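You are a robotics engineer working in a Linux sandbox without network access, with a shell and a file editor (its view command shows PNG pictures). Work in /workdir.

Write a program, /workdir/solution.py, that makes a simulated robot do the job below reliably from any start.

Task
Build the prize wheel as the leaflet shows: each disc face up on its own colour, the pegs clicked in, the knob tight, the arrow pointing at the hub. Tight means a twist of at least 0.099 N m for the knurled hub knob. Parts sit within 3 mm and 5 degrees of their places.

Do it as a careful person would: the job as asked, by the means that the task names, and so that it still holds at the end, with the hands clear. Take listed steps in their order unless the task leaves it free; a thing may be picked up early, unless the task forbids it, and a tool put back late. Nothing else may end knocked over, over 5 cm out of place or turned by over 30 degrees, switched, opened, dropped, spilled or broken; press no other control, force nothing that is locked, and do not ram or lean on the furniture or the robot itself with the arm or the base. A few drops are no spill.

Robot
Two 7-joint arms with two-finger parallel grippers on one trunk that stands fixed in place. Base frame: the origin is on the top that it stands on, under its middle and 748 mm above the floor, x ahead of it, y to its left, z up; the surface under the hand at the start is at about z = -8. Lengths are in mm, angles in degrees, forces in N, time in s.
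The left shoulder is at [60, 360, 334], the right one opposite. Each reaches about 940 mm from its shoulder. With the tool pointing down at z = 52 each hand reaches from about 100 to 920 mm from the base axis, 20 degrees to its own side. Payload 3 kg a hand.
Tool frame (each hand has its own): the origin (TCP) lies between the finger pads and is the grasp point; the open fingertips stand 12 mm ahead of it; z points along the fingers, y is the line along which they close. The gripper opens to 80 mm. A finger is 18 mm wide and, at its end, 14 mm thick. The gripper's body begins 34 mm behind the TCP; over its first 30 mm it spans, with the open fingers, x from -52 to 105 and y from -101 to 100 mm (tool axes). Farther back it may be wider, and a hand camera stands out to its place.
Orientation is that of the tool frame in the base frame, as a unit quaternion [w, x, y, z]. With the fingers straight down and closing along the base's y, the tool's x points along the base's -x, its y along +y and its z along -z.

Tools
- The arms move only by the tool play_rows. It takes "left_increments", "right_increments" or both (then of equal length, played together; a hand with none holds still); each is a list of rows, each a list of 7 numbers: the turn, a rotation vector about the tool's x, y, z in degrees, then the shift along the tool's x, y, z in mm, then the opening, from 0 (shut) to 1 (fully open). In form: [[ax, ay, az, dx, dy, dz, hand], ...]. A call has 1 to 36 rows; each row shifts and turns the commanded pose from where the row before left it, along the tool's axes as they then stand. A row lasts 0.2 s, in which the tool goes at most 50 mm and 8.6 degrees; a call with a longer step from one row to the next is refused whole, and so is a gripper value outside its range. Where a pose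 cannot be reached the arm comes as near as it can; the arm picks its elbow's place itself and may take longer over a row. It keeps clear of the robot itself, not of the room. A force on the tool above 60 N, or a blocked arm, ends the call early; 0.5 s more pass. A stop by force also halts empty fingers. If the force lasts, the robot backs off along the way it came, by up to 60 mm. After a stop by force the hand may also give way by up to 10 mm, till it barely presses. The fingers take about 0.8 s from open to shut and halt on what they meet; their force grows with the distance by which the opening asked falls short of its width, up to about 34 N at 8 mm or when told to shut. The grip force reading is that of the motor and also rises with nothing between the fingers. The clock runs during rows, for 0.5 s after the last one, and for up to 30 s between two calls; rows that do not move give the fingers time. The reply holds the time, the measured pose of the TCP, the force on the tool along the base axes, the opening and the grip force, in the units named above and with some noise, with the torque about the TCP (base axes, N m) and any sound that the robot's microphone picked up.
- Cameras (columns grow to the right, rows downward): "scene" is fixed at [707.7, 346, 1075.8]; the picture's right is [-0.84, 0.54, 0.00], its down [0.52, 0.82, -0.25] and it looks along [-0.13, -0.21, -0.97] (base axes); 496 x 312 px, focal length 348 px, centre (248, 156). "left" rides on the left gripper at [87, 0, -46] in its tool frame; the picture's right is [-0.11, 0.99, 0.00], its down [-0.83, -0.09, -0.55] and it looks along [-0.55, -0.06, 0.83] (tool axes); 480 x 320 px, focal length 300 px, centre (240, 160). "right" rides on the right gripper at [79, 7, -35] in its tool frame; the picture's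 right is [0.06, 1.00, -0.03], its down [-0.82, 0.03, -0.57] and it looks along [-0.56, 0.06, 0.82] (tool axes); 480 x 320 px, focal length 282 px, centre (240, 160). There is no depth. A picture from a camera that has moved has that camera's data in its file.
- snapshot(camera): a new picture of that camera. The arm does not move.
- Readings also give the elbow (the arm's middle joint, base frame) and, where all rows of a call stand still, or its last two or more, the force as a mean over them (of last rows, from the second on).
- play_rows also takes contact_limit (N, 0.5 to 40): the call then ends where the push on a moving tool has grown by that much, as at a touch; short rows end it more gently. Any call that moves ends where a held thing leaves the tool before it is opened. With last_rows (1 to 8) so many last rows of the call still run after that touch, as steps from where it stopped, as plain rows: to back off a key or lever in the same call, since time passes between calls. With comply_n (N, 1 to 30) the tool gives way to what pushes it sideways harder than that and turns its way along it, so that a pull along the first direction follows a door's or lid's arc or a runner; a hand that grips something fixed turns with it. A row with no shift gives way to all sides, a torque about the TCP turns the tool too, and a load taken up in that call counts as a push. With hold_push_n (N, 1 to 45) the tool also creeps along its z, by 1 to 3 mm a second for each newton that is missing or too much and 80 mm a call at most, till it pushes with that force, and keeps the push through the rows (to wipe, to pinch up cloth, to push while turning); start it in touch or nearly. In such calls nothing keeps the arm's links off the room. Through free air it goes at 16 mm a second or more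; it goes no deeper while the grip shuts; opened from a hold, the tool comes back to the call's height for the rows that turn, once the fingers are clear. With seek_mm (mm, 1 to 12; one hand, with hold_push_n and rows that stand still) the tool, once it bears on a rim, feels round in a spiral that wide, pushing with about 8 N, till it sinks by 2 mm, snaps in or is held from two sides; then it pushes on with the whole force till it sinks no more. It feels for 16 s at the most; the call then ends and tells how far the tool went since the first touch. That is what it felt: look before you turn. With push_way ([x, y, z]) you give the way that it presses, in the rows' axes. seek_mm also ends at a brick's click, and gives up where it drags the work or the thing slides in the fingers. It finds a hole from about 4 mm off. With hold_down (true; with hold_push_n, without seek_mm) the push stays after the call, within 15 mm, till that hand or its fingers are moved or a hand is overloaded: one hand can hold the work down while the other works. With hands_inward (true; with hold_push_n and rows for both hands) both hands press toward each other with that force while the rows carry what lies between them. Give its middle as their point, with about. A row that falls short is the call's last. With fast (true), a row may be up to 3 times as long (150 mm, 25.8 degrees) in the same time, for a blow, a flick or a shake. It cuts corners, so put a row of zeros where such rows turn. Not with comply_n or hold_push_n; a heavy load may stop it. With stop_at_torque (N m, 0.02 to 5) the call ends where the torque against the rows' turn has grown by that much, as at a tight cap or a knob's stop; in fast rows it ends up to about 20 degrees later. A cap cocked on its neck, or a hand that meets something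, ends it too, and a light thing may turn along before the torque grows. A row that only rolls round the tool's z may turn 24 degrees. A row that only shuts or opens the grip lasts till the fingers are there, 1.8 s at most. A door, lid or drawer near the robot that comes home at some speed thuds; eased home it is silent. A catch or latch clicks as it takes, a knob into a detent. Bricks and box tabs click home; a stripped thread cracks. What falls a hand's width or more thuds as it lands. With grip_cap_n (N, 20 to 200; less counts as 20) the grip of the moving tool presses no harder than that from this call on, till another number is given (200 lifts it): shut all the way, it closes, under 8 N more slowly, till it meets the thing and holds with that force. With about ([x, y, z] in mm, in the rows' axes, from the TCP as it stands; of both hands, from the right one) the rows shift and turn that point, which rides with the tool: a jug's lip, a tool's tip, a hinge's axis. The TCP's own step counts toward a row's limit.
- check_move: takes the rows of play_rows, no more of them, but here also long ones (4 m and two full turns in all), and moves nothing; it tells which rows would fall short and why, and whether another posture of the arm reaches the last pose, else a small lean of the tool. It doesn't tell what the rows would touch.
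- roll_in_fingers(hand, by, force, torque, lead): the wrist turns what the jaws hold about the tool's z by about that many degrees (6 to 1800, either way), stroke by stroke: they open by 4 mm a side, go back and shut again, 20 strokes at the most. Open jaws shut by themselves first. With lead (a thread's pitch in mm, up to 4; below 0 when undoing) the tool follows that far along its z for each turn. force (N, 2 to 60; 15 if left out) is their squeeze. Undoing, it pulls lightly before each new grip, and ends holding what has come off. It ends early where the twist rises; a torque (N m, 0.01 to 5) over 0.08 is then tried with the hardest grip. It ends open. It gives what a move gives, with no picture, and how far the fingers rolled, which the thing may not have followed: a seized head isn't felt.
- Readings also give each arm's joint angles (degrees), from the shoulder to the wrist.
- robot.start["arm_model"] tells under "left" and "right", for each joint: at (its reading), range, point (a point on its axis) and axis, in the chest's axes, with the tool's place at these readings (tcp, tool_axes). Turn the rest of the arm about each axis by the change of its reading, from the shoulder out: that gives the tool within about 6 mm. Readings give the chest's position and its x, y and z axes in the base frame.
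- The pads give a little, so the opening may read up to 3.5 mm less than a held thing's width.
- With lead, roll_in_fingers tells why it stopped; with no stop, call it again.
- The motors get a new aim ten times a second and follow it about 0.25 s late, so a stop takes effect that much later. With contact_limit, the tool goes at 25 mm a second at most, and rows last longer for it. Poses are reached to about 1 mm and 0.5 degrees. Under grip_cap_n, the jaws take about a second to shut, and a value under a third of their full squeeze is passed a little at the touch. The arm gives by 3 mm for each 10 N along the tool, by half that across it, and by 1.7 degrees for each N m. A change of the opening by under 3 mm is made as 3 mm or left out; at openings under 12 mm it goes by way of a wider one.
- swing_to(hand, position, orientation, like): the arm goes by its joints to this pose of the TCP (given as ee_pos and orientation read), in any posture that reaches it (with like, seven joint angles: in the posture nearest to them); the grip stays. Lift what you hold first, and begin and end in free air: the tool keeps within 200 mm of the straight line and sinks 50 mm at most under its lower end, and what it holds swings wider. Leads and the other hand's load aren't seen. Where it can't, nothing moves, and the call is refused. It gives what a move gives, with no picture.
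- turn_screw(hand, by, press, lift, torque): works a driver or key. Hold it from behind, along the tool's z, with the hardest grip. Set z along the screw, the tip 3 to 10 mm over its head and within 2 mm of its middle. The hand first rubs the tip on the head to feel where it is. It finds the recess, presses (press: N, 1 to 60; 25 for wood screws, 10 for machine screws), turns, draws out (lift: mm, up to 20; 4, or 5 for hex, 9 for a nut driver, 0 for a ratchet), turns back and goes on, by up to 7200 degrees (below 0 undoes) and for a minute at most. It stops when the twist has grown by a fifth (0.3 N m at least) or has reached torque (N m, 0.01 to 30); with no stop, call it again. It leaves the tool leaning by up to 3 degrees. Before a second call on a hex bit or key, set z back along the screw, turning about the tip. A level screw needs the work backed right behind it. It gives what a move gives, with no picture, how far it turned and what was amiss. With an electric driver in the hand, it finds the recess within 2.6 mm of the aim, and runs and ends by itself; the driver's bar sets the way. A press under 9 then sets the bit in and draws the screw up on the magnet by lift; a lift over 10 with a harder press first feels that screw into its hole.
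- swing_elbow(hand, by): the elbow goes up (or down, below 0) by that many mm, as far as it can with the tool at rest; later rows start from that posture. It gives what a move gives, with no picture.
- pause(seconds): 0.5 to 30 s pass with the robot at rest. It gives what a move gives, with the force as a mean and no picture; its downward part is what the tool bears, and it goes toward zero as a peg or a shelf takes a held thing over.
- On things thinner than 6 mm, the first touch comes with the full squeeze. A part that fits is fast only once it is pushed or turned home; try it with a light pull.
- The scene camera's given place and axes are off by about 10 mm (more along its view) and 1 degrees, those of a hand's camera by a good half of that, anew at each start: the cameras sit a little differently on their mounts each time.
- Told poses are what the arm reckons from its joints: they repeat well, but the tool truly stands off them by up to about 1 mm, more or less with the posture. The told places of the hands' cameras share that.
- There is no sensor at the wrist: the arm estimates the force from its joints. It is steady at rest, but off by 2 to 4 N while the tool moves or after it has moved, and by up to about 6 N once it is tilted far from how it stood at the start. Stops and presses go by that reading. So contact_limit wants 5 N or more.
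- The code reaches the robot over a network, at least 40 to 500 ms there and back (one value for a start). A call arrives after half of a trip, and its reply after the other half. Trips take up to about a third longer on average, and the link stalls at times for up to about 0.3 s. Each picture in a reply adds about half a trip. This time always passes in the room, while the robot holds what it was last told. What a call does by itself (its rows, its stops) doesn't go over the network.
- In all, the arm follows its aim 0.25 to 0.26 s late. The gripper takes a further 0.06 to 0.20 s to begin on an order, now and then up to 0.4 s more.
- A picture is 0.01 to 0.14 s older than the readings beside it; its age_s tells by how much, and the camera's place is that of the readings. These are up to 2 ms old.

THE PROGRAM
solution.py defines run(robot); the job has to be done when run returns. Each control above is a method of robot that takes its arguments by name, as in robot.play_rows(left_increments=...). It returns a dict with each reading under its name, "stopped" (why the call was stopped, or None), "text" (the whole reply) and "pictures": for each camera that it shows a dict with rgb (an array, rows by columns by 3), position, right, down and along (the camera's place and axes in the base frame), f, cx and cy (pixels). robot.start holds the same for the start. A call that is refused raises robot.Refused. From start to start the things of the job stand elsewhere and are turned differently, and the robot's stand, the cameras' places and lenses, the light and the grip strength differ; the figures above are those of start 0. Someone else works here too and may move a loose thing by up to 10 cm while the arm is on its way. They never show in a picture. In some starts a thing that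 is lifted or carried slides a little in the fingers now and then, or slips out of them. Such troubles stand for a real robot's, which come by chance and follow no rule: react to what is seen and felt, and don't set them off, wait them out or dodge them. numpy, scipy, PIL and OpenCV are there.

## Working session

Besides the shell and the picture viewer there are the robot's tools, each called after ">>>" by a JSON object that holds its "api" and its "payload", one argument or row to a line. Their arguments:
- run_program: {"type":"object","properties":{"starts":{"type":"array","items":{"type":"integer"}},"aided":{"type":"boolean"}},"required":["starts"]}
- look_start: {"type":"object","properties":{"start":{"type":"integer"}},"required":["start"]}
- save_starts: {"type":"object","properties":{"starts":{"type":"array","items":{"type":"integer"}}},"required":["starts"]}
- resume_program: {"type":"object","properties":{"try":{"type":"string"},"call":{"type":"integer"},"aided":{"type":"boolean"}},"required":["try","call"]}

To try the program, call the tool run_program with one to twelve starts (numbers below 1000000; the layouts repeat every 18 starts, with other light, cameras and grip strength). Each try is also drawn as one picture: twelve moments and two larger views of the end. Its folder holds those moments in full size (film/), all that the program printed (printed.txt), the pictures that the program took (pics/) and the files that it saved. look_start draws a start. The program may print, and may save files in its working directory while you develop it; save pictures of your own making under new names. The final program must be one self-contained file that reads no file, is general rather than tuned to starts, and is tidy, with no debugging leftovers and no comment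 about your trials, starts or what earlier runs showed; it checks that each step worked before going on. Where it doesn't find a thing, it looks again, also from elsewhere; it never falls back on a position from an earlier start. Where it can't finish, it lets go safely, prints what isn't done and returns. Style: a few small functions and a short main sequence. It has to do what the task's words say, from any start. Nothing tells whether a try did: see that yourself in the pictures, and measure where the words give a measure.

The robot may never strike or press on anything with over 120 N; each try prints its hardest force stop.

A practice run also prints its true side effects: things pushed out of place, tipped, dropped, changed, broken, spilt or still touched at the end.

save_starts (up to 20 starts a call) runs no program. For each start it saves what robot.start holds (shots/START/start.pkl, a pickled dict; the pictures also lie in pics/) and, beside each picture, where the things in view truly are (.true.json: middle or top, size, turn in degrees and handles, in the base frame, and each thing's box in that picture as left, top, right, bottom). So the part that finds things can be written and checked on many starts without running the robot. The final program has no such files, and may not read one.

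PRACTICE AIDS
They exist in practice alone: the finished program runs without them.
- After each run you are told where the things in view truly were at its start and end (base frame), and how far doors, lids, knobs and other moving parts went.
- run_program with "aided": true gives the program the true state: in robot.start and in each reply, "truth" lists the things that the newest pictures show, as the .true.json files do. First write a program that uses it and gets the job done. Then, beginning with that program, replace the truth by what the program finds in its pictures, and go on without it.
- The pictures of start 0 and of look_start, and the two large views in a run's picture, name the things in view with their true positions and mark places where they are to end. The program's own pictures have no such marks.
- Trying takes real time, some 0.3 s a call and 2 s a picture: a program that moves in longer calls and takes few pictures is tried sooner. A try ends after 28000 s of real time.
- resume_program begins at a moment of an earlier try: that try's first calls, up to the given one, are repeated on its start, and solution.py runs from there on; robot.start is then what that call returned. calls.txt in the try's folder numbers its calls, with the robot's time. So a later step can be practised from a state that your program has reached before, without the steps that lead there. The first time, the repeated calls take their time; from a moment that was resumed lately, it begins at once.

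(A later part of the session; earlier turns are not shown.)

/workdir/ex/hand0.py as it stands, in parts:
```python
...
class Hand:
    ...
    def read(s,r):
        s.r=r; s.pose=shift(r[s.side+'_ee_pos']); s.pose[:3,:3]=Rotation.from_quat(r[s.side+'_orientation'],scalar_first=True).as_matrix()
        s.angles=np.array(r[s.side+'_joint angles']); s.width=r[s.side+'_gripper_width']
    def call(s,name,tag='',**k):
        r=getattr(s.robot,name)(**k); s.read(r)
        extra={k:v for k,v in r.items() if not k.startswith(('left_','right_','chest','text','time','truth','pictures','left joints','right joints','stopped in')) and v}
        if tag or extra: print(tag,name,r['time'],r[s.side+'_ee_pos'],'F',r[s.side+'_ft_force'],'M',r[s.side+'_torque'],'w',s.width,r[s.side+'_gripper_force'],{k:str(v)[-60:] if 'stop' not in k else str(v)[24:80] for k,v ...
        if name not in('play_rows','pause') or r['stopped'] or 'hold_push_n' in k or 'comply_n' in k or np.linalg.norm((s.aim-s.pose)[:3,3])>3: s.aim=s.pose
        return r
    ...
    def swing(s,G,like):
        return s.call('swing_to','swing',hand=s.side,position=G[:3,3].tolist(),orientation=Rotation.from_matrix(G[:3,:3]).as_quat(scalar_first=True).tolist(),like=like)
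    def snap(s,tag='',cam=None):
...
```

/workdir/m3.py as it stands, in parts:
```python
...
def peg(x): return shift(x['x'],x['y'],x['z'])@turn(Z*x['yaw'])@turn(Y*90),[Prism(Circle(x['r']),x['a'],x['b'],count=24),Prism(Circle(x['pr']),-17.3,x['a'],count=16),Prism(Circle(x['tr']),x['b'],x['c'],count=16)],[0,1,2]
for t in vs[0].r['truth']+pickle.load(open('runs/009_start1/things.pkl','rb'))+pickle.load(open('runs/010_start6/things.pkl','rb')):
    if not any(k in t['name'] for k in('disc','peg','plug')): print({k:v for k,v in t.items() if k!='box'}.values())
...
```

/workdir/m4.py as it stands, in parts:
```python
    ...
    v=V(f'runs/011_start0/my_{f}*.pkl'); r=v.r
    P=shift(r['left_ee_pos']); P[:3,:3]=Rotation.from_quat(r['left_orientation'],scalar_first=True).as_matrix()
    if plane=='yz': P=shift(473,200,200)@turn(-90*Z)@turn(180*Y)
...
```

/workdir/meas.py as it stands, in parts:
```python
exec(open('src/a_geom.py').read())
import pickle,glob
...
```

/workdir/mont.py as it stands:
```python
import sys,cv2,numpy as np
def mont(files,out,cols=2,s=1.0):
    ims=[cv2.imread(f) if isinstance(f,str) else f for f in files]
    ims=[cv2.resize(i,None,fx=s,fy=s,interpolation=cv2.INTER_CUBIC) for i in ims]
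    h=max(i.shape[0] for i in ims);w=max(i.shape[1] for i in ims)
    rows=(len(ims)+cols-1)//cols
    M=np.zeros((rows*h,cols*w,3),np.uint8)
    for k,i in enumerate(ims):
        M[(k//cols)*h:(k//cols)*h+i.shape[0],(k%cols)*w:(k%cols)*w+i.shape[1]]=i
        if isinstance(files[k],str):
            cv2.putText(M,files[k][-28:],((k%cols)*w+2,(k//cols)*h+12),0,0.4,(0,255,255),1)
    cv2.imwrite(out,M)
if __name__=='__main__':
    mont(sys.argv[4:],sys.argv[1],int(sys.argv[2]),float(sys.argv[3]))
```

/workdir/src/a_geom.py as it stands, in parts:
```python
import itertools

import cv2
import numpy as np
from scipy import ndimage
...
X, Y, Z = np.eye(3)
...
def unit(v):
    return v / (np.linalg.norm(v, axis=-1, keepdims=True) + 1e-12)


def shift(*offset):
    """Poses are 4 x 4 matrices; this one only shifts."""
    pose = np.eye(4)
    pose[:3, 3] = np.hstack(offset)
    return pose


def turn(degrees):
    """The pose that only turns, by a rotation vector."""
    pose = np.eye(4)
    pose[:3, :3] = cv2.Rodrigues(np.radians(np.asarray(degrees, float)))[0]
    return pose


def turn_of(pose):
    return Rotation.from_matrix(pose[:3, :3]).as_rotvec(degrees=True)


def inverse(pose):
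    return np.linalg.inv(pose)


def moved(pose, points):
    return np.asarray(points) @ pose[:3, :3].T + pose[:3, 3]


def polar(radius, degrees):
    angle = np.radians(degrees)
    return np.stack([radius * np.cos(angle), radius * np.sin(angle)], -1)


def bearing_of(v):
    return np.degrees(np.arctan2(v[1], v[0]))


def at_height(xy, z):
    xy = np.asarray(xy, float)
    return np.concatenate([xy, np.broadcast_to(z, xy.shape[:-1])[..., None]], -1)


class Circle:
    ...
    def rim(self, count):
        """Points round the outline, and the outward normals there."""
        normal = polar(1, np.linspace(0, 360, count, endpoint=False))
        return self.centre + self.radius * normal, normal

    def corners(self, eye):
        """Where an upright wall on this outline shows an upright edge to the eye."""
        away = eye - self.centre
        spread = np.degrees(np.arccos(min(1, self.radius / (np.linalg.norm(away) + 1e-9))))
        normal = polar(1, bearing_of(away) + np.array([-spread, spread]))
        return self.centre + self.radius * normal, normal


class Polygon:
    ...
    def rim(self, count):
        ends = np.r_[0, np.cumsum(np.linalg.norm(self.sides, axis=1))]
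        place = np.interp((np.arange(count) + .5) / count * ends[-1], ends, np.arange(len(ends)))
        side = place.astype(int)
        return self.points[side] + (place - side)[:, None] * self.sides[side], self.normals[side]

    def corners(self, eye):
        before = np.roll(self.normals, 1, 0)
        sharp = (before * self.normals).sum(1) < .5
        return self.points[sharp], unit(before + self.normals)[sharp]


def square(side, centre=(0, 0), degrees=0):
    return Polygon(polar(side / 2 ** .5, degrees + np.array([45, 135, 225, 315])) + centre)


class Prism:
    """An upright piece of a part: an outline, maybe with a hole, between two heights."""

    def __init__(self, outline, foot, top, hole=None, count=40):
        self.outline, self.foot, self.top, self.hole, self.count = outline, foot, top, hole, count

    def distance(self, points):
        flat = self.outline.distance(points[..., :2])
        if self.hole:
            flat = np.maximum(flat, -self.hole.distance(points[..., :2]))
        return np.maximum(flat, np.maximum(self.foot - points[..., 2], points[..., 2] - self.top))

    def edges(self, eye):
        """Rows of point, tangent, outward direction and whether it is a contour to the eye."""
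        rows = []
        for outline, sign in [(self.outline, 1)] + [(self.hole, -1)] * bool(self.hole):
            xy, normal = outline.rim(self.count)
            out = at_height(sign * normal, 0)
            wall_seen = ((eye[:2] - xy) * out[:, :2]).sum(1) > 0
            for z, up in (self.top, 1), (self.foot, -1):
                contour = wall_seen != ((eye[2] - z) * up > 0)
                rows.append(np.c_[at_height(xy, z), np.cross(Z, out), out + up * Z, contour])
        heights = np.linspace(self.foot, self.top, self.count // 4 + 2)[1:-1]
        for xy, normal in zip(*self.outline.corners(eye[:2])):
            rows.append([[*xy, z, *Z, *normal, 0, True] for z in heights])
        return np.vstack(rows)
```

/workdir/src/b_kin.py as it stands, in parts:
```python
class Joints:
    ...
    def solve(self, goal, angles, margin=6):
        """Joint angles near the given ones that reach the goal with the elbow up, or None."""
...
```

```bash
cd /workdir && python3 - <<'E'
s=open('src/a_geom.py').read()
s=s.replace("import itertools\n\n","import itertools\nfrom dataclasses import dataclass, replace\n\n")
s=s.replace('''class Prism:''','''def rectangle(x0, x1, y0, y1):
    return Polygon([(x0, y0), (x1, y0), (x1, y1), (x0, y1)])


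class Prism:''')
s=s.replace('''        return np.maximum(flat, np.maximum(self.foot - points[..., 2], points[..., 2] - self.top))
''','''        tall = np.maximum(self.foot - points[..., 2], points[..., 2] - self.top)
        return np.where(np.minimum(flat, tall) > 0, np.hypot(flat, tall), np.maximum(flat, tall))

    def skin(self):
        """Points on its walls, a few mm apart."""
        girth = np.linalg.norm(np.diff(self.outline.rim(60)[0], axis=0), axis=1).sum()
        xy = np.vstack([self.outline.rim(int(girth / 6) + 4)[0], self.outline.corners(1e3 * X[:2])[0]])
        return np.vstack([at_height(xy, z) for z in np.linspace(self.foot, self.top, int(self.top - self.foot) // 20 + 2)])
''')
open('src/a_geom.py','w').write(s)
E
cat > src/c_parts.py <<'E'


# ---------------------------------------------------------------- the kit

def colour(rgb):
    return rgb


def whiteness(rgb):
    return rgb.min(-1, keepdims=True)


def darkness(rgb):
    return -rgb.max(-1, keepdims=True)


def spun(step, full=360):
    return [turn(Z * angle) for angle in np.arange(0, full, step)]


@dataclass(eq=False)
class Part:
    """A kind of thing at its nominal size.

    rests are the poses in which it can lie on a level top. tone turns a picture into one in which
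    the part's outline shows: a single channel in which the part is the brighter side, or colours.
    """
    name: str
    prisms: list
    rests: list
    tone: callable = colour
    paint: callable = None

    def __post_init__(self):
        self.skin = np.vstack([prism.skin() for prism in self.prisms])
        self.radius = np.linalg.norm(self.skin, axis=1).max()


@dataclass(eq=False)
class Thing:
    """A part where it is. load holds the things that sit on it."""
    part: Part
    pose: np.ndarray
    size: float = 1
    load: tuple = ()

    @property
    def place(self):
        return self.pose[:3, 3]

    @property
    def tilt(self):
        return np.degrees(np.arccos(np.clip(self.pose[2, 2], -1, 1)))

    def at(self, points):
        return moved(self.pose, self.size * np.asarray(points))

    def local(self, points):
        return (points - self.place) @ self.pose[:3, :3] / self.size

    def after(self, motion):
        return replace(self, pose=motion @ self.pose, load=tuple(thing.after(motion) for thing in self.load))

    def distance(self, points):
        local = self.local(points)
        own = [self.size * prism.distance(local) for prism in self.part.prisms]
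        return np.min(own + [thing.distance(points) for thing in self.load], 0)

    def edges(self, eye):
        """The rows of Prism.edges that can be seen from there."""
        rows = np.vstack([prism.edges(self.local(eye)) for prism in self.part.prisms if prism.count])
        if self.part.tone is not colour:
            rows = rows[rows[:, 9] > 0]
        points = self.at(rows[:, :3])[:, None]
        rays = points + unit(eye - points) * np.geomspace(.6, 50, 14)[:, None]
        return rows[self.distance(rays).min(1) > -.1]


RINGS = polar(64, np.arange(0, 360, 60))
SOCKETS = polar(94, np.arange(30, 360, 60))
CORNER = np.array([98., 98.])
ARROW_SIDE = np.vstack([(54.5, .3), polar(13, np.linspace(46, 142, 6)), (-35.7, 13)])

STAND = Part("stand", [Prism(square(240), -18, 0, count=120), Prism(Circle(6), 0, 57, count=0),
                       Prism(Circle(17, CORNER), 0, 12, count=0)],
             [shift(0, 0, 18) @ pose for pose in spun(2.5, 90)], darkness)
SPINDLE = Part("spindle", [Prism(Circle(6), 0, 48), Prism(Circle(3.7), 48, 57, count=20)], [np.eye(4)])
MORTISE = Part("post's socket", [Prism(Circle(17), 0, 12, square(16.6))], spun(10, 90))
WHEEL = Part("wheel", [Prism(Circle(105), -8, 0, count=0), Prism(Circle(17), 0, 28, count=0)]
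             + [Prism(Circle(25.7, xy), 0, 4, Circle(22.7, xy), count=24) for xy in RINGS]
             + [Prism(Circle(7.2, xy), 0, 8.4, count=0) for xy in SOCKETS],
             [shift(0, 0, 8) @ pose for pose in spun(5, 60)], whiteness)
BEARING = Part("bearing", [Prism(Circle(27), 0, 12, Circle(6.4))], [np.eye(4)])
KNOB = Part("knob", [Prism(Circle(15.7), 0, 14), Prism(Circle(12.6), 16.9, 17, count=20)], [np.eye(4)])
DISC = Part("disc", [Prism(Circle(21.8), 0, 14.5)], [np.eye(4)])
PEG = Part("peg", [Prism(Circle(6), -9, 16, count=32), Prism(Circle(2.8), -17, -9, count=12)],
           [shift(0, 0, 17)] + [shift(0, 0, 6) @ pose @ turn(90 * Y) for pose in spun(15)])
POST = Part("post", [Prism(square(16), 0, 60), Prism(square(10), 60, 74, count=20)], spun(10, 90))
ARROW = Part("arrow", [Prism(Polygon(np.vstack([ARROW_SIDE, ARROW_SIDE[::-1] * [1, -1]])), 0, 12, square(10.5), count=60)],
             spun(6))
BOARD = Part("board", [Prism(rectangle(-160, 160, -120, 120), 0, 12, count=120)], spun(2, 180))
HOLDER = Part("peg holder", [Prism(Circle(8.5), 0, 8.6, Circle(3.5), count=20)], [np.eye(4)])
E
cat > src/d_vision.py <<'E'


# ---------------------------------------------------------------- vision

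class Lens:
    """How a hand's camera truly sits, against where it is told to be."""
    error = np.eye(4)


class View:
    """A picture from a hand's camera. blockers are clouds of points that stand in its way."""

    def __init__(self, picture, lens, blockers):
        self.rgb = picture["rgb"].astype(np.float32)
        self.lens, self.focal = lens, picture["f"]
        self.centre = np.array([picture["cx"], picture["cy"]]) - .5
        self.told = shift(picture["position"])
        self.told[:3, :3] = Rotation.from_matrix(np.c_[picture["right"], picture["down"], picture["along"]]).as_matrix()
        self.free = np.zeros(self.rgb.shape[:2], np.float32)
        self.free[3:-3, 3:-3] = 1
        for cloud in blockers:
            hull = cv2.convexHull(self.pixels(cloud).astype(np.int32))
            cv2.fillConvexPoly(self.free, hull, 0)
            cv2.polylines(self.free, [hull], True, 0, 9)
        self.fields = {}

    @property
    def pose(self):
        return self.told @ self.lens.error

    def pixels(self, points, change=np.eye(4)):
        pose = self.pose @ change
        seen = (points - pose[:3, 3]) @ pose[:3, :3]
        return self.centre + self.focal * seen[..., :2] / np.maximum(seen[..., 2:], 5)

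    def outline(self, thing):
        """The thing's edges in sight, their pixels, and the outward normals there."""
        rows = thing.edges(self.pose[:3, 3])
        pixels, along, out = (self.pixels(thing.at(rows[:, :3] + .1 * step)) for step in (0, rows[:, 3:6], rows[:, 6:9]))
        normals = unit(along - pixels)[:, ::-1] * [1, -1]
        return rows[:, :3], pixels, normals * np.sign(((out - pixels) * normals).sum(1, keepdims=True))

    def field(self, part, blur):
        """For each pixel: how the edge there runs, whatever its contrast, and whether it is in sight."""
        key = part.tone, part.paint, blur
        if key not in self.fields:
            tone = ndimage.gaussian_filter(part.tone(self.rgb), (.9, .9, 0))
            down, right = np.gradient(tone, axis=(0, 1))
            slope = (right + 1j * down).astype(np.complex64)
            run = (slope * (slope if part.tone is colour else abs(slope))).mean(-1)
            power = (abs(slope) ** 2).mean(-1)
            run = ndimage.gaussian_filter(run, blur)
            run /= ndimage.maximum_filter(ndimage.gaussian_filter(power, blur), int(2 * blur) * 2 + 3) + FAINT / blur
            if part.paint:
                run *= ndimage.maximum_filter(part.paint(cv2.blur(self.rgb, (3, 3))), int(2 * blur) * 2 + 5)
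            self.fields[key] = np.dstack([run.real, run.imag, np.ones_like(power)]) * self.free[..., None]
        return self.fields[key]


FAINT = 1.5


def sample(image, pixels):
    flat = pixels.reshape(-1, pixels.shape[-2], 2).astype(np.float32)
    return cv2.remap(image, flat, None, cv2.INTER_LINEAR).reshape(*pixels.shape[:-1], -1)


def support(thing, views, offsets=np.zeros(3), blur=0):
    """The share of the thing's edges that the views bear out, if it is shifted by each offset; blur is in mm."""
    total = count = full = 0
    for view in views:
        points, _, normals = view.outline(thing)
        run = (normals @ [1, 1j]) ** (2 if thing.part.tone is colour else 1)
        spread = np.clip(round(2 * blur * view.focal / np.linalg.norm(view.pose[:3, 3] - thing.place)) / 2, .7, 6)
        field = sample(view.field(thing.part, spread), view.pixels(thing.at(points) + offsets[..., None, :]))
        total = total + field[..., 0] @ run.real + field[..., 1] @ run.imag
        count, full = count + field[..., 2].sum(-1), max(full, len(points))
    return total / (np.maximum(count, .6 * full) + .1 * full)


def search(guesses, views, reach, step, count=1):
    """The best supported things among the guesses, each shifted over a level grid."""
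    grid = np.arange(-(reach // step), reach // step + 1) * step
    offsets = at_height(np.stack(np.meshgrid(grid, grid), -1).reshape(-1, 2), 0)
    found = []
    for guess in guesses:
        scores = support(guess, views, offsets, step / 2)
        best = scores.argmax()
        found.append((scores[best], guess.after(shift(offsets[best]))))
    return [thing for _, thing in sorted(found, key=lambda pair: -pair[0])[:count]]


def match(thing, view, width):
    """Pair the thing's edges with the picture's edges up to width pixels from them."""
    points, pixels, normals = view.outline(thing)
    steps = np.arange(-width - 1.25, width + 1.3, .25)
    across = pixels[:, None] + normals[:, None] * steps[:, None]
    tone = cv2.GaussianBlur(thing.part.tone(view.rgb), (0, 0), .6)
    profile = np.mean([sample(tone, across + k * normals[:, None, ::-1] * [1, -1]) for k in (-1, 0, 1)], 0)
    fall = ndimage.uniform_filter1d(profile[:, :-6] - profile[:, 6:], 3, 1)
    fall = np.sqrt((fall ** 2).mean(-1)) if thing.part.tone is colour else fall[..., 0]
    steps, before, here, after = steps[4:-4], fall[:, :-2], fall[:, 1:-1], fall[:, 2:]
    peaks = here * (here >= before) * (here > after)
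    best = np.arange(len(points)), (peaks * np.exp(-(steps / width) ** 2)).argmax(1)
    offset = steps[best[1]] + .125 * (after - before)[best] / np.maximum((2 * here - before - after)[best], 1e-6)
    good = (peaks[best] > 2.5) & (sample(view.free, across).min((1, 2)) > .5)
    return view, points[good], (pixels + normals * offset[:, None])[good], normals[good]


def adjust(thing, matches, slack, tolerance):
    """Move the thing onto its matched edges.

    slack tells how far each of these is likely to be off: x, y, z (mm), the turns about them (degrees)
    and, if given, the size (percent) and the same six of the camera.
    """
    slack = np.r_[slack, np.zeros(13 - len(slack)), .5]
    free = np.flatnonzero(slack)

    def changed(values):
        d = np.zeros(14)
        d[free] = values * slack[free]
        new = thing.after(shift(thing.place + d[:3]) @ turn(d[3:6]) @ shift(-thing.place))
        return replace(new, size=thing.size * (1 + d[6] / 100)), shift(d[7:10]) @ turn(d[10:13]), d[13]

    def misses(values):
        new, camera, swell = changed(values)
        return np.concatenate([((view.pixels(new.at(points), camera) - pixels) * normals).sum(1) + swell
                               for view, points, pixels, normals in matches])

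    values, steps = np.zeros(len(free)), np.eye(len(free))
    for _ in range(2):
        miss = misses(values)
        slopes = np.array([misses(values + 1e-3 * step) - miss for step in steps]) / 1e-3
        miss -= values @ slopes
        for _ in range(6):
            weighted = slopes / (tolerance ** 2 + (miss + values @ slopes) ** 2) * .5
            values = -np.linalg.solve(weighted @ slopes.T + steps, weighted @ miss)
    new, camera, _ = changed(values)
    lens = matches[0][0].lens
    lens.error = lens.error @ camera
    return new


def fit(thing, views, slack, widths=(5, 4, 3, 2, 1.5)):
    for width in widths:
        thing = adjust(thing, [match(thing, view, width) for view in views], slack, width / 3)
    return thing


def hunt(part, size, views, places, reach, step, slack, count=3):
    """The part that fits the views best, resting at one of the places or up to reach beside it."""
    guesses = [Thing(part, shift(place + (size - 1) * rest[:3, 3]) @ rest, size) for place in places for rest in part.rests]
    return max((fit(thing, views, slack) for thing in search(guesses, views, reach, step, count)),
               key=lambda thing: support(thing, views))


def along_sight(view, point, shifts):
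    return [point + unit(point - view.pose[:3, 3]) * by for by in shifts]


def calibrate(wheel, views, size_slack):
    """Find how the camera sits on its hand from views of the wheel, and with it the wheel's true pose."""
    matches = []
    for view in views:
        guesses = [wheel.after(shift(place - wheel.place)) for place in along_sight(view, wheel.place, range(-60, 61, 6))]
        alone = fit(search(guesses, [view], 36, 3)[0], [view], (9, 9, 9, 2, 2, 3))
        if support(alone, [view]) > .4:
            matches.append(match(alone, view, 2))
    if len(matches) < 3:
        return None
    slack = (20, 20, 20, 0, 0, 3, size_slack, 8, 8, 15, .7, .7, .7)
    for tolerance in 20, 3, 1:
        wheel = adjust(wheel, matches, slack, tolerance)
    return fit(wheel, views, slack, (2, 1.5))
E
cat > off.py <<'E'
import glob,pickle,time,sys,os
for f in ('a_geom','b_kin','c_parts','d_vision'): exec(compile(open(f'src/{f}.py').read(),f'src/{f}.py','exec'))
from mont import mont
np.set_printoptions(suppress=True,precision=2,linewidth=200)
DIRS={int(d.split('start')[1]):d for d in glob.glob('runs/009_start*')+glob.glob('runs/010_start*') if os.path.exists(d+'/things.pkl')}
DIRS=dict(sorted(DIRS.items()))
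def toolpose(r,side):
    P=shift(r[side+'_ee_pos']); P[:3,:3]=Rotation.from_quat(r[side+'_orientation'],scalar_first=True).as_matrix(); return P
def fing(P,w): return [moved(P,[(x,s*(w/2+y),z) for x in(-10,10) for y,z in((0,12),(14,12),(0,-6),(15,-6),(26,-22),(26,-34))]) for s in(1,-1)]
def load(k,i,lens):
    r=pickle.load(open(glob.glob(f'{DIRS[k]}/my_{i:03d}*.pkl')[0],'rb')); side,p=list(r['pictures'].items())[0]
    P=toolpose(r,side); v=View(p,lens,fing(P,r[side+'_gripper_width'])); v.r=r; v.tool=P; v.width=r[side+'_gripper_width']; return v
def truth(k,n):
    out={}
    for f in sorted(glob.glob(f'{DIRS[k]}/my_*.pkl'))[::-1]:
        for t in pickle.load(open(f,'rb'))['truth']:
            if n in t['name'] and not any(np.linalg.norm(np.array(t['centre'])-c)<8 for c in out): out[tuple(t['centre'])]=t
    return list(out.values())
def draw(things,v,size=320,whole=False,label=''):
    uv=np.vstack([v.outline(t)[1] for t in things]); c=(uv.min(0)+uv.max(0))/2; sc=size/(np.ptp(uv,axis=0).max()*1.4); W=H=size
    if whole: sc=size/320; c=v.centre; W=size*3//2
    o=np.array([W,H])/2
    im=cv2.convertScaleAbs(cv2.warpAffine(v.rgb[...,::-1].copy(),np.c_[np.eye(2)*sc,o-sc*c],(W,H),flags=cv2.INTER_CUBIC),alpha=1.15)
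    for p in np.clip((uv-c)*sc+o,-99,9999): cv2.circle(im,(int(p[0]*16),int(p[1]*16)),12,(255,255,0),-1,cv2.LINE_AA,4)
    cv2.putText(im,label,(2,12),0,.42,(0,255,255),1,cv2.LINE_AA)
    return im
def lensvec(l): return np.r_[l.error[:3,3],turn_of(l.error)]
def cal(k):
    a,b,pose,size=pickle.load(open(f'v/cal{k}.pkl','rb')); R=Lens(); L=Lens(); R.error=a; L.error=b; return R,L,Thing(WHEEL,pose,size)
E
cat > t1.py <<'E'
from off import *
D=[]
for k in DIRS:
    t0=time.time(); R=Lens(); v=load(k,1,R)
    places=[p for x in(440,540) for y in(-300,-200) for p in along_sight(v,np.array([x,y,5.]),range(-48,49,16))]
    w=hunt(WHEEL,1,[v],places,50,5,(9,9,9,0,0,3)); s0=support(w,[v]); t1=time.time()
    vs=[load(k,i,R) for i in(1,2,3,6,7)]
    w=calibrate(w,vs,5); t2=time.time()
    t=truth(k,'six')[0]; st=truth(k,'stand')[0]['size'][0]/240
    L=Lens(); ls=[load(k,i,L) for i in(8,9,10,11)]; w2=calibrate(w,ls,0)
    print(k,'%.1f %.1f'%(t1-t0,t2-t1),'sup %.2f %.2f %.2f'%(s0,support(w,vs),support(w2,ls)),'size %.3f %.3f'%(w.size,st),w.at([0,0,10])-t['centre'],w2.at([0,0,10])-t['centre'],lensvec(R),lensvec(L))
    pickle.dump((R.error,L.error,w.pose,w.size),open(f'v/cal{k}.pkl','wb'))
    for v in vs[0],load(k,15,L):
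        F=Thing(Part('f',[Prism(rectangle(-9,9,*sorted([s*v.width/2,s*(v.width/2+14)])),-6,12,count=40) for s in(1,-1)],[]),v.tool)
        im=draw([F],v,640,True)[420:]; D.append(im)
mont(D[:12],'v/a.png',2)
E
python3 t1.py
```

```text
Traceback (most recent call last):
  File "/workdir/t1.py", line 10, in <module>
    L=Lens(); ls=[load(k,i,L) for i in(8,9,10,11)]; w2=calibrate(w,ls,0)
                                                       ~~~~~~~~~^^^^^^^^
  File "src/d_vision.py", line 165, in calibrate
    guesses = [wheel.after(shift(place - wheel.place)) for place in along_sight(view, wheel.place, range(-60, 61, 6))]
                                                                                      ^^^^^^^^^^^
AttributeError: 'NoneType' object has no attribute 'place'
```

```bash
cd /workdir && sed -i 's/run = (slope \* (slope if part.tone is colour else abs(slope))).mean(-1)/run = (slope * (slope if part.tone is colour else -abs(slope))).mean(-1)/' src/d_vision.py && export OMP_NUM_THREADS=1 && python3 t1.py
```

```text
1 4.7 3.4 sup 0.70 0.74 0.72 size 1.002 1.000 [-0.42 -0.24  0.05] [-0.75 -0.19 -0.77] [-3.9   2.94  5.84 -0.19  0.43 -0.84] [-7.85 -2.77 -8.66  0.06 -0.23 -1.05]
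2 5.4 2.8 sup 0.68 0.74 0.74 size 0.992 0.988 [-0.05 -0.24  1.59] [-0.42 -0.04 -0.39] [ 0.3  -0.76  4.69 -0.39  0.58 -0.5 ] [-0.22 -2.87  0.37 -0.07  0.17 -0.78]
3 4.9 2.5 sup 0.61 0.73 0.72 size 0.943 0.942 [ 0.84 -0.61  1.28] [ 0.55 -0.36  1.5 ] [ -0.75  -3.42 -10.29   0.1   -0.5    0.25] [ 2.03  2.46  2.94 -0.1   0.12  0.56]
4 5.8 3.4 sup 0.69 0.72 0.75 size 1.040 1.038 [ 0.06 -0.65 -0.11] [-0.71 -1.62  2.32] [-4.67  1.57 -3.03 -0.21  0.53 -0.69] [-4.08 -7.32  1.59  0.16  0.25 -0.25]
6 5.1 3.4 sup 0.70 0.72 0.78 size 0.947 0.946 [-0.54 -0.05  0.15] [-0.39  0.99  0.15] [-2.97 -6.67 -7.45  0.5   0.74 -0.75] [ 4.91 -0.85  5.29  0.4   0.44  0.67]
7 6.5 2.6 sup 0.72 0.73 0.74 size 0.978 0.975 [ 0.04 -0.1   0.17] [-0.14  0.03  0.74] [ 0.25  5.18 -3.89 -0.21 -0.38 -0.63] [-0.58  0.63 -7.55 -0.   -0.49  0.29]
9 4.4 2.6 sup 0.69 0.75 0.77 size 0.948 0.942 [-0.66 -0.22  0.97] [-0.71 -0.62  3.16] [-0.3   6.73 -7.08 -0.68 -0.44  0.05] [-0.63 -1.51  0.19  0.16  0.7   0.11]
10 4.5 2.7 sup 0.69 0.73 0.76 size 0.942 0.946 [ 0.48 -0.61 -0.32] [ 0.27 -0.13 -0.25] [-2.43  8.14 -4.69 -0.43 -0.38  0.26] [ 4.29  2.11  3.8  -0.09 -0.08 -0.52]
11 4.7 2.8 sup 0.71 0.74 0.72 size 1.050 1.046 [-1.09 -0.39  1.57] [-0.8  -0.79  0.83] [-7.7   0.07  3.31  0.1   0.07 -0.03] [ 2.88  1.87  3.41 -1.19  0.09  0.83]
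12 4.5 2.5 sup 0.70 0.75 0.73 size 0.939 0.942 [-0.14 -0.73  0.78] [0.2  0.2  0.64] [-2.87  3.57  8.89 -0.29 -0.08  0.36] [ 0.22 -6.43  1.43  0.4  -0.21  0.04]
13 4.5 2.7 sup 0.71 0.71 0.77 size 0.976 0.975 [-0.28  0.09  1.41] [-0.46  0.42  2.32] [-0.68  3.32 10.97  0.23 -0.   -0.45] [-4.24  5.25 -4.96 -0.46 -0.77  0.75]
14 4.6 2.7 sup 0.69 0.72 0.73 size 0.988 0.988 [ 0.08  0.07 -0.74] [-0.11  0.83  0.28] [ 0.7   1.15  2.59 -0.25  0.69  0.61] [-2.64  0.62 -0.31  0.33 -0.09  0.65]
16 4.0 2.4 sup 0.74 0.73 0.76 size 1.039 1.038 [0.36 0.1  1.18] [1.09 0.03 2.61] [ 2.86  1.88 -4.02  0.4   0.42  0.02] [-4.67 -4.71 -7.07 -0.02  0.65 -0.24]
```

View /workdir/v/a.png

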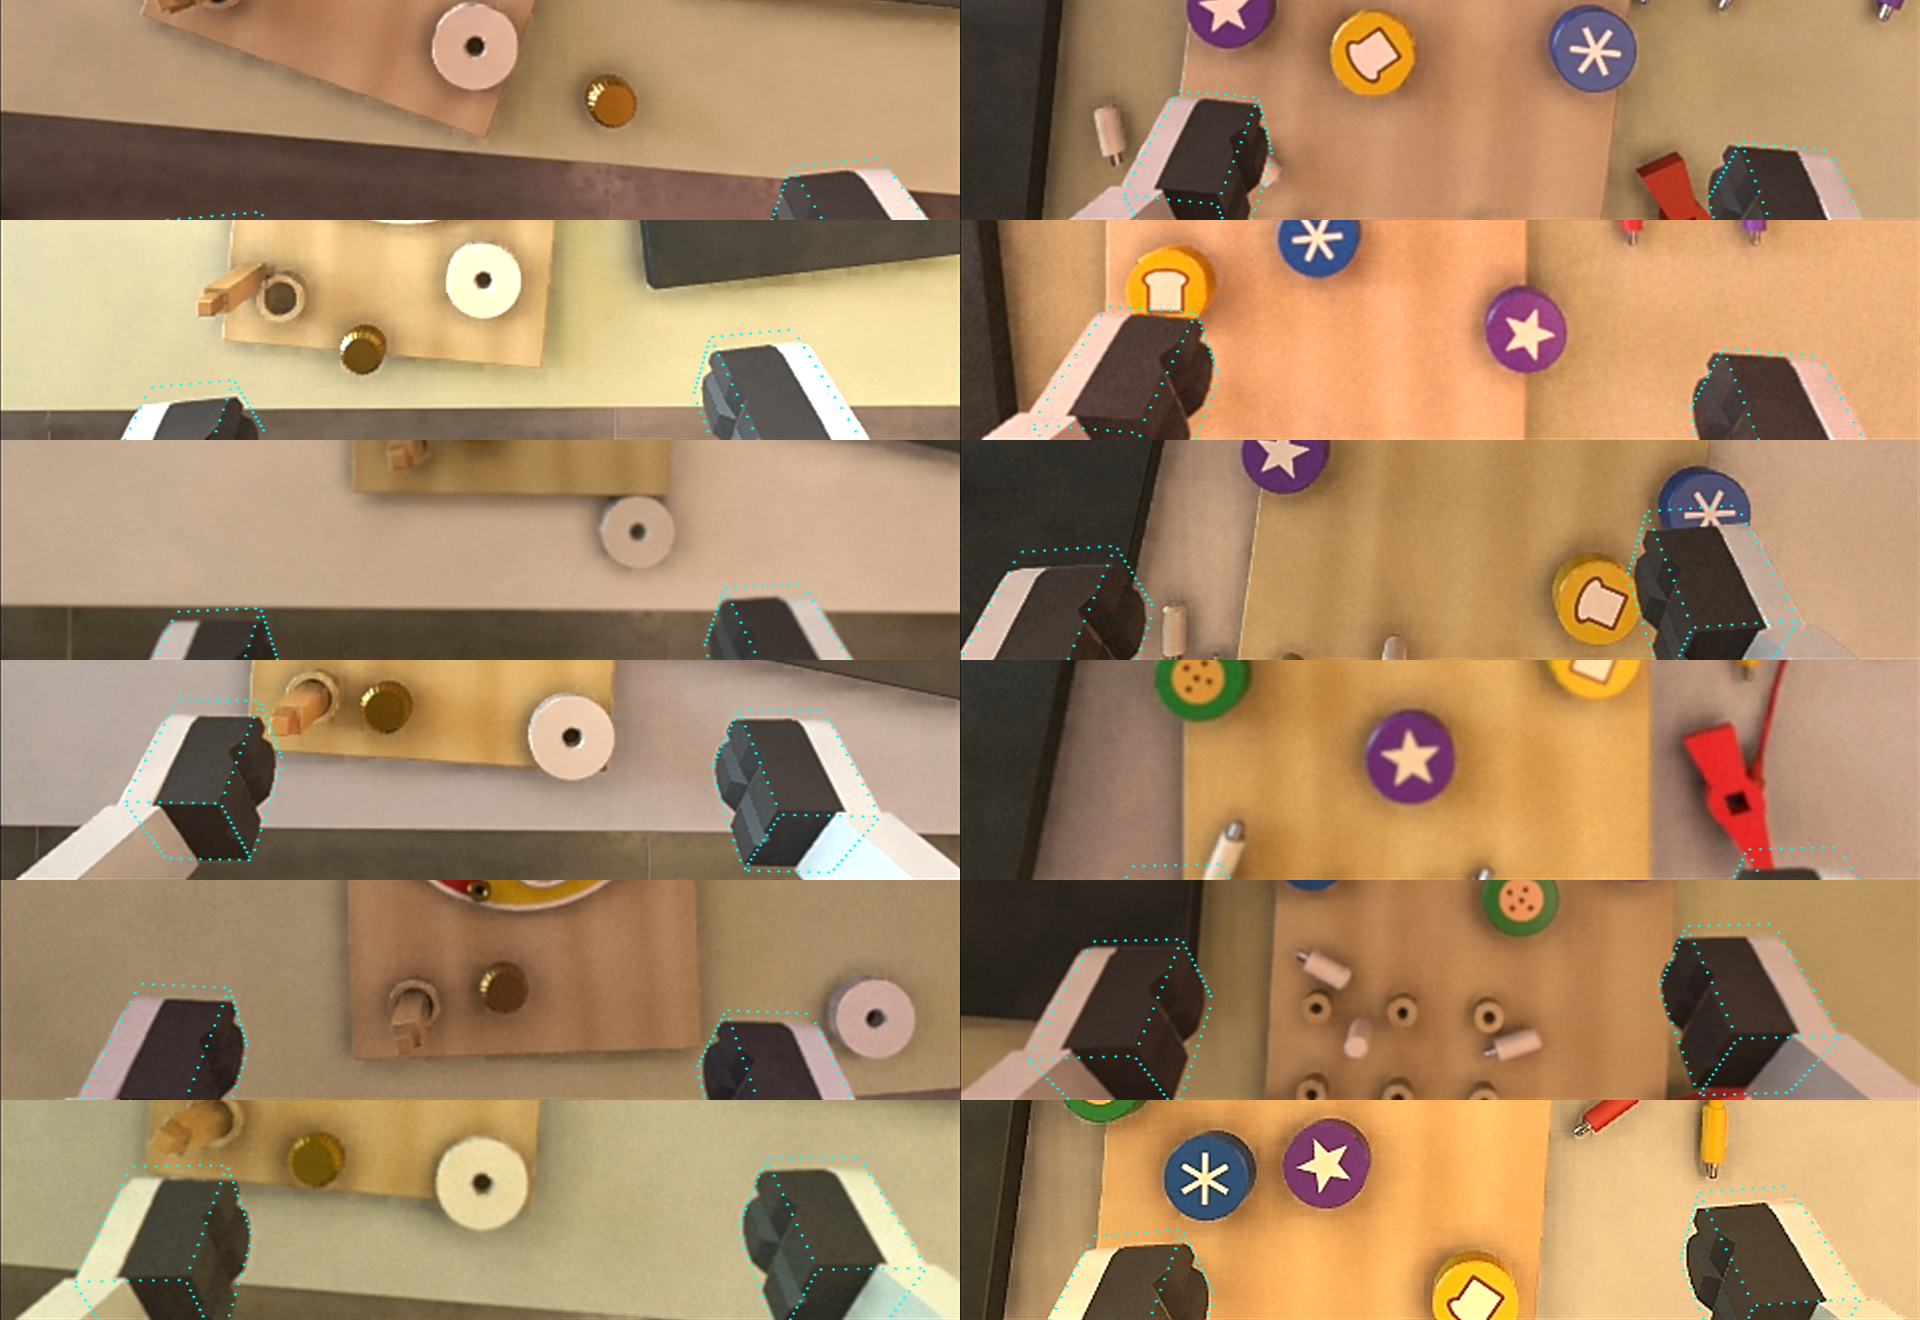

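```bash
cd /workdir && python3 - <<'E'
s=open('src/d_vision.py').read()
s=s.replace('''        pose = self.pose @ change
        seen = (points - pose[:3, 3]) @ pose[:3, :3]
        return self.centre + self.focal * seen[..., :2] / np.maximum(seen[..., 2:], 5)
''','''        matrix = self.intrinsics @ inverse(self.pose @ change)[:3]
        return cv2.perspectiveTransform(points.reshape(1, -1, 3), matrix).reshape(*points.shape[:-1], 2)
''')
s=s.replace('''        self.centre = np.array([picture["cx"], picture["cy"]]) - .5
''','''        self.intrinsics = np.array([[self.focal, 0, picture["cx"] - .5], [0, self.focal, picture["cy"] - .5], Z])
''')
a=s.index('def support'); b=s.index('def match')
s=s[:a]+'''def support(thing, views, offsets=np.zeros(3), blur=0):
    """The share of the thing's edges that the views bear out, if it is shifted by each offset; blur is in mm."""
    total = count = full = 0
    for view in views:
        points, _, normals = view.outline(thing)
        run = (normals @ [1, 1j]) ** (2 if thing.part.tone is colour else 1)
        spread = np.clip(round(blur * view.focal / np.linalg.norm(view.pose[:3, 3] - thing.place)), .7, 6)
        shifted = (np.tile(offsets, len(points)) + thing.at(points).ravel()).reshape(*offsets.shape[:-1], -1, 3)
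        field = sample(view.field(thing.part, spread), view.pixels(shifted)).reshape(*offsets.shape[:-1], -1)
        total = total + field @ np.c_[run.real, run.imag, 0 * run.real].astype(np.float32).ravel()
        count, full = count + field[..., 2::3].sum(-1), max(full, len(points))
    return total / (np.maximum(count, .6 * full) + .1 * full)


def search(guesses, views, reach, step):
    """Shift each guess over a level grid; gives the support and the thing wherever it peaks, the best first."""
    grid = np.arange(-(reach // step), reach // step + 1) * step
    offsets = at_height(np.stack(np.meshgrid(grid, grid), -1), 0)
    found = []
    for guess in guesses:
        seeing = [view for view in views if sample(view.free, view.pixels(guess.place + offsets)).any()]
        if seeing:
            scores = support(guess, seeing, offsets, step / 2)
            peaks = (scores == ndimage.maximum_filter(scores, 5)) & (scores > max(.12, .7 * scores.max()))
            found += [(score, guess.after(shift(offset))) for score, offset in zip(scores[peaks], offsets[peaks])]
    return sorted(found, key=lambda pair: -pair[0])


def apart(found, gap, rivals=1):
    """Of things that stand closer together than the gap, keep only the first few."""
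    kept = []
    for score, thing in found:
        if sum(np.linalg.norm((thing.place - other.place)[:2]) < gap for other in kept) < rivals:
            kept.append(thing)
            yield score, thing


'''+s[b:]
a=s.index('def hunt'); b=s.index('def along_sight')
s=s[:a]+'''def hunt(part, size, views, places, reach, step, slack, tries=3):
    """Search for the part resting at or beside the places and fit the best guesses; gives them as search does."""
    guesses = [Thing(part, shift(place + (size - 1) * rest[:3, 3]) @ rest, size) for place in places for rest in part.rests]
    likely = itertools.islice(apart(search(guesses, views, reach, step), 18, 3), tries)
    fitted = [fit(thing, views, slack) for _, thing in likely]
    return list(apart(sorted([(support(thing, views), thing) for thing in fitted], key=lambda pair: -pair[0]), 11))


'''+s[b:]
s=s.replace("search(guesses, [view], 36, 3)[0],","search(guesses, [view], 36, 3)[0][1],")
s=s.replace('''    slack = np.r_[slack, np.zeros(13 - len(slack)), .5]
''','''    matches = [entry for entry in matches if len(entry[1])]
    if not matches:
        return thing
    slack = np.r_[slack, np.zeros(13 - len(slack)), .5]
''')
open('src/d_vision.py','w').write(s)
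s=open('off.py').read()
s=s.replace("c=v.centre","c=v.intrinsics[:2,2]").replace("import glob,pickle,time,sys,os\n","import glob,pickle,time,sys,os\nos.environ['OMP_NUM_THREADS']='1'; os.environ['OPENBLAS_NUM_THREADS']='1'\n")
open('off.py','w').write(s)
E
cat > t1.py <<'E'
from off import *
for k in DIRS:
    t0=time.time(); R=Lens(); v=load(k,1,R)
    places=[p for x in(440,540) for y in(-300,-200) for p in along_sight(v,np.array([x,y,5.]),range(-48,49,16))]
    s0,w=hunt(WHEEL,1,[v],places,50,5,(9,9,9,0,0,3))[0]; t1=time.time()
    vs=[load(k,i,R) for i in(1,2,3,6,7)]
    w=calibrate(w,vs,5); t2=time.time()
    t=truth(k,'six')[0]; S=truth(k,'stand')[0]; st=S['size'][0]/240
    table=np.mean([S['foot_top_z'][0],t['foot_top_z'][0]-12*st,t['foot_top_z'][1]-48*st,t['centre'][2]-30*st])
    def pin(w,vs,ss):
        m=[match(w,v,2) for v in vs]; w=w.after(shift(0,0,table+20*st-w.place[2])); sl=(20, 20, 0, 0, 0, 3, ss, 8, 8, 15, .7, .7, .7)
        return fit(adjust(w,m,sl,3),vs,sl,(2,1.5))
    w=pin(w,vs,5)
    L=Lens(); ls=[load(k,i,L) for i in(8,9,10,11)]; w2=pin(calibrate(w,ls,0),ls,0)
    print(k,'%.1f %.1f'%(t1-t0,t2-t1),'size %.3f %.3f'%(w.size,st),w.at([0,0,10])-t['centre'],w2.at([0,0,10])-t['centre'])
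    pickle.dump((R.error,L.error,w.pose,w.size),open(f'v/cal{k}.pkl','wb'))
E
python3 t1.py
cat > t2.py <<'E'
from off import *
name=sys.argv[1]; part,mid={'bearing':(BEARING,6),'knob':(KNOB,8.5),'post':(POST,37)}[name]
D=[]
for k in DIRS:
    R,L,w=cal(k); s=w.size; table=w.place[2]-20*s
    vs=[load(k,i,R) for i in(0,1,4)]; t0=time.time()
    places=[np.array([x,y,z]) for x in(560,640,720) for y in range(-400,81,80) for z in(table,table+12*s)]
    f=[x for x in hunt(part,s,vs,places,40,2.5,(3,3,1,0,0,8),24) if w.distance(x[1].place)>12]; t1=time.time()
    T=truth(k,name); b=f[0][1]
    print(k,'%.1f'%(t1-t0),np.array([x[0] for x in f[:3]]),T and (b.at([0,0,mid])-T[0]['centre'],round((bearing_of(b.pose[:2,0])-T[0]['yaw']+45)%90-45)))
    D.append(draw([b],vs[2] if name!='bearing' else vs[1],200,label=str(k)))
mont(D,'v/a.png',7)
E
for n in bearing knob post; do python3 t2.py $n; done
```

```text
1 2.4 1.7 size 1.002 1.000 [-0.43 -0.24  0.02] [-0.73 -0.2   0.02]
2 2.4 1.5 size 0.992 0.988 [-0.19 -0.24  0.45] [-0.4  -0.07  0.45]
3 2.2 1.4 size 0.941 0.942 [ 0.76 -0.6   0.31] [ 0.53 -0.3   0.31]
4 2.4 1.6 size 1.040 1.038 [ 0.03 -0.65 -0.45] [-0.7  -1.48 -0.45]
6 2.3 1.4 size 0.947 0.946 [-0.57 -0.05 -0.15] [-0.38  1.01 -0.15]
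7 2.2 1.4 size 0.977 0.975 [-0.02 -0.11 -0.42] [-0.11  0.06 -0.42]
9 2.2 1.6 size 0.947 0.942 [-0.73 -0.22  0.11] [-0.58 -0.44  0.11]
10 2.6 1.8 size 0.942 0.946 [ 0.49 -0.61 -0.2 ] [ 0.26 -0.13 -0.2 ]
11 2.9 1.8 size 1.051 1.046 [-1.24 -0.39  0.4 ] [-0.8  -0.77  0.4 ]
12 2.5 1.6 size 0.938 0.942 [-0.19 -0.73  0.28] [0.21 0.2  0.28]
13 2.4 1.6 size 0.975 0.975 [-0.38  0.09  0.31] [-0.37  0.51  0.31]
14 2.4 1.5 size 0.988 0.988 [ 0.12  0.07 -0.34] [-0.09  0.87 -0.34]
16 2.5 1.6 size 1.039 1.038 [0.26 0.09 0.29] [1.2  0.15 0.29]
1 1.0 [0.61 0.24 0.23] (array([ 0.47,  0.07, -1.73]), -22)
2 1.1 [0.57 0.32 0.26] (array([-0.16,  1.19, -2.76]), 28)
3 1.4 [0.54 0.22 0.2 ] (array([ 0.38, -1.09, -0.17]), -34)
4 1.5 [0.58 0.23 0.16] (array([-0.4 ,  2.57, -4.26]), -28)
6 1.4 [0.58 0.25 0.25] (array([-0.73, -0.45,  0.75]), -29)
7 1.4 [0.61 0.34 0.22] (array([ 0.1 ,  0.82, -2.98]), -23)
9 1.9 [0.61 0.27 0.21] (array([-0.07, -0.27,  0.47]), -14)
10 1.7 [0.68 0.25 0.18] (array([ 0.84, -1.1 , -1.46]), -41)
11 1.3 [0.57 0.24 0.19] (array([-0.5 ,  2.03, -2.02]), -14)
12 1.5 [0.67 0.2  0.17] (array([ 0.02, -0.7 , -2.1 ]), -12)
13 1.6 [0.6  0.27 0.21] (array([-0.91,  2.4 ,  0.78]), -29)
14 1.4 [0.64 0.22 0.21] (array([ 0.04,  0.28, -1.38]), 24)
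16 1.6 [0.59 0.25 0.21] (array([ 0.03,  0.03, -0.82]), -11)
1 1.5 [0.47 0.33 0.22] []
2 1.6 [0.46 0.45 0.26] (array([-34.69, -59.81, -12.1 ]), 22)
3 1.5 [0.45 0.24 0.2 ] []
4 1.5 [0.37 0.23 0.22] (array([  4.34,   0.73, -10.69]), -25)
6 1.4 [0.42 0.33 0.3 ] (array([-0.13, -0.18, -0.14]), 8)
7 1.5 [0.39 0.31 0.17] []
9 1.5 [0.46 0.41 0.26] []
10 1.3 [0.46 0.27 0.25] (array([ 0.32, -0.95, -1.19]), 10)
11 1.1 [0.39 0.26 0.17] []
12 1.1 [0.45 0.39 0.27] []
13 1.1 [0.38 0.25 0.22] (array([ 0.03,  1.43, -3.14]), -42)
14 1.1 [0.42 0.33 0.24] (array([-0.05,  0.11, -0.23]), 9)
16 1.2 [0.5  0.26 0.21] []
1 5.0 [0.29 0.19 0.17] (array([0.7 , 1.29, 0.41]), 1)
2 5.2 [0.28 0.18 0.18] (array([ 4.14, -4.42, -8.48]), 0)
3 5.1 [0.25 0.21 0.21] (array([134.75, 337.36, -10.35]), -8)
4 5.9 [0.24 0.18 0.17] (array([  3.5 ,  -3.11, -11.73]), 2)
6 6.4 [0.26 0.23 0.21] (array([ 0.11,  0.58, -1.52]), 0)
7 5.9 [0.25 0.18 0.17] (array([0.  , 1.37, 2.29]), -5)
9 6.2 [0.29 0.26 0.25] (array([198.43, 250.13,  -0.58]), -39)
10 6.8 [0.26 0.24 0.23] (array([-31.86, 402.44, -10.7 ]), -16)
11 8.0 [0.28 0.14 0.14] (array([ 1.59,  0.52, -3.73]), 0)
12 6.6 [0.29 0.18 0.16] (array([-0.54, -1.46, -0.94]), -3)
13 6.1 [0.24 0.18 0.18] (array([  1.36,  -1.43, -12.28]), -1)
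14 6.4 [0.29 0.26 0.25] (array([ 2.88, -3.28, -9.65]), -1)
16 6.5 [0.31 0.19 0.17] (array([-0.97,  0.24,  1.48]), 0)
```

```bash
cd /workdir && cat > t3.py <<'E'
from off import *
D=[]
for k,i in ((3,4),(6,4),(13,5),(9,4),(13,13),(2,13)):
    R,L,w=cal(k); v=load(k,i,R if i<8 else L)
    D.append(v.rgb[...,::-1].astype(np.uint8))
    f=v.field(POST,1); z=f[...,0]+1j*f[...,1]
    D.append(cv2.cvtColor(np.dstack([np.angle(z)%(2*np.pi)*90/np.pi,255+0*z.real,255*abs(z)]).astype(np.uint8),cv2.COLOR_HSV2BGR))
mont(D,'v/a.png',4)
E
python3 t3.py
```

```text
(no output)
```

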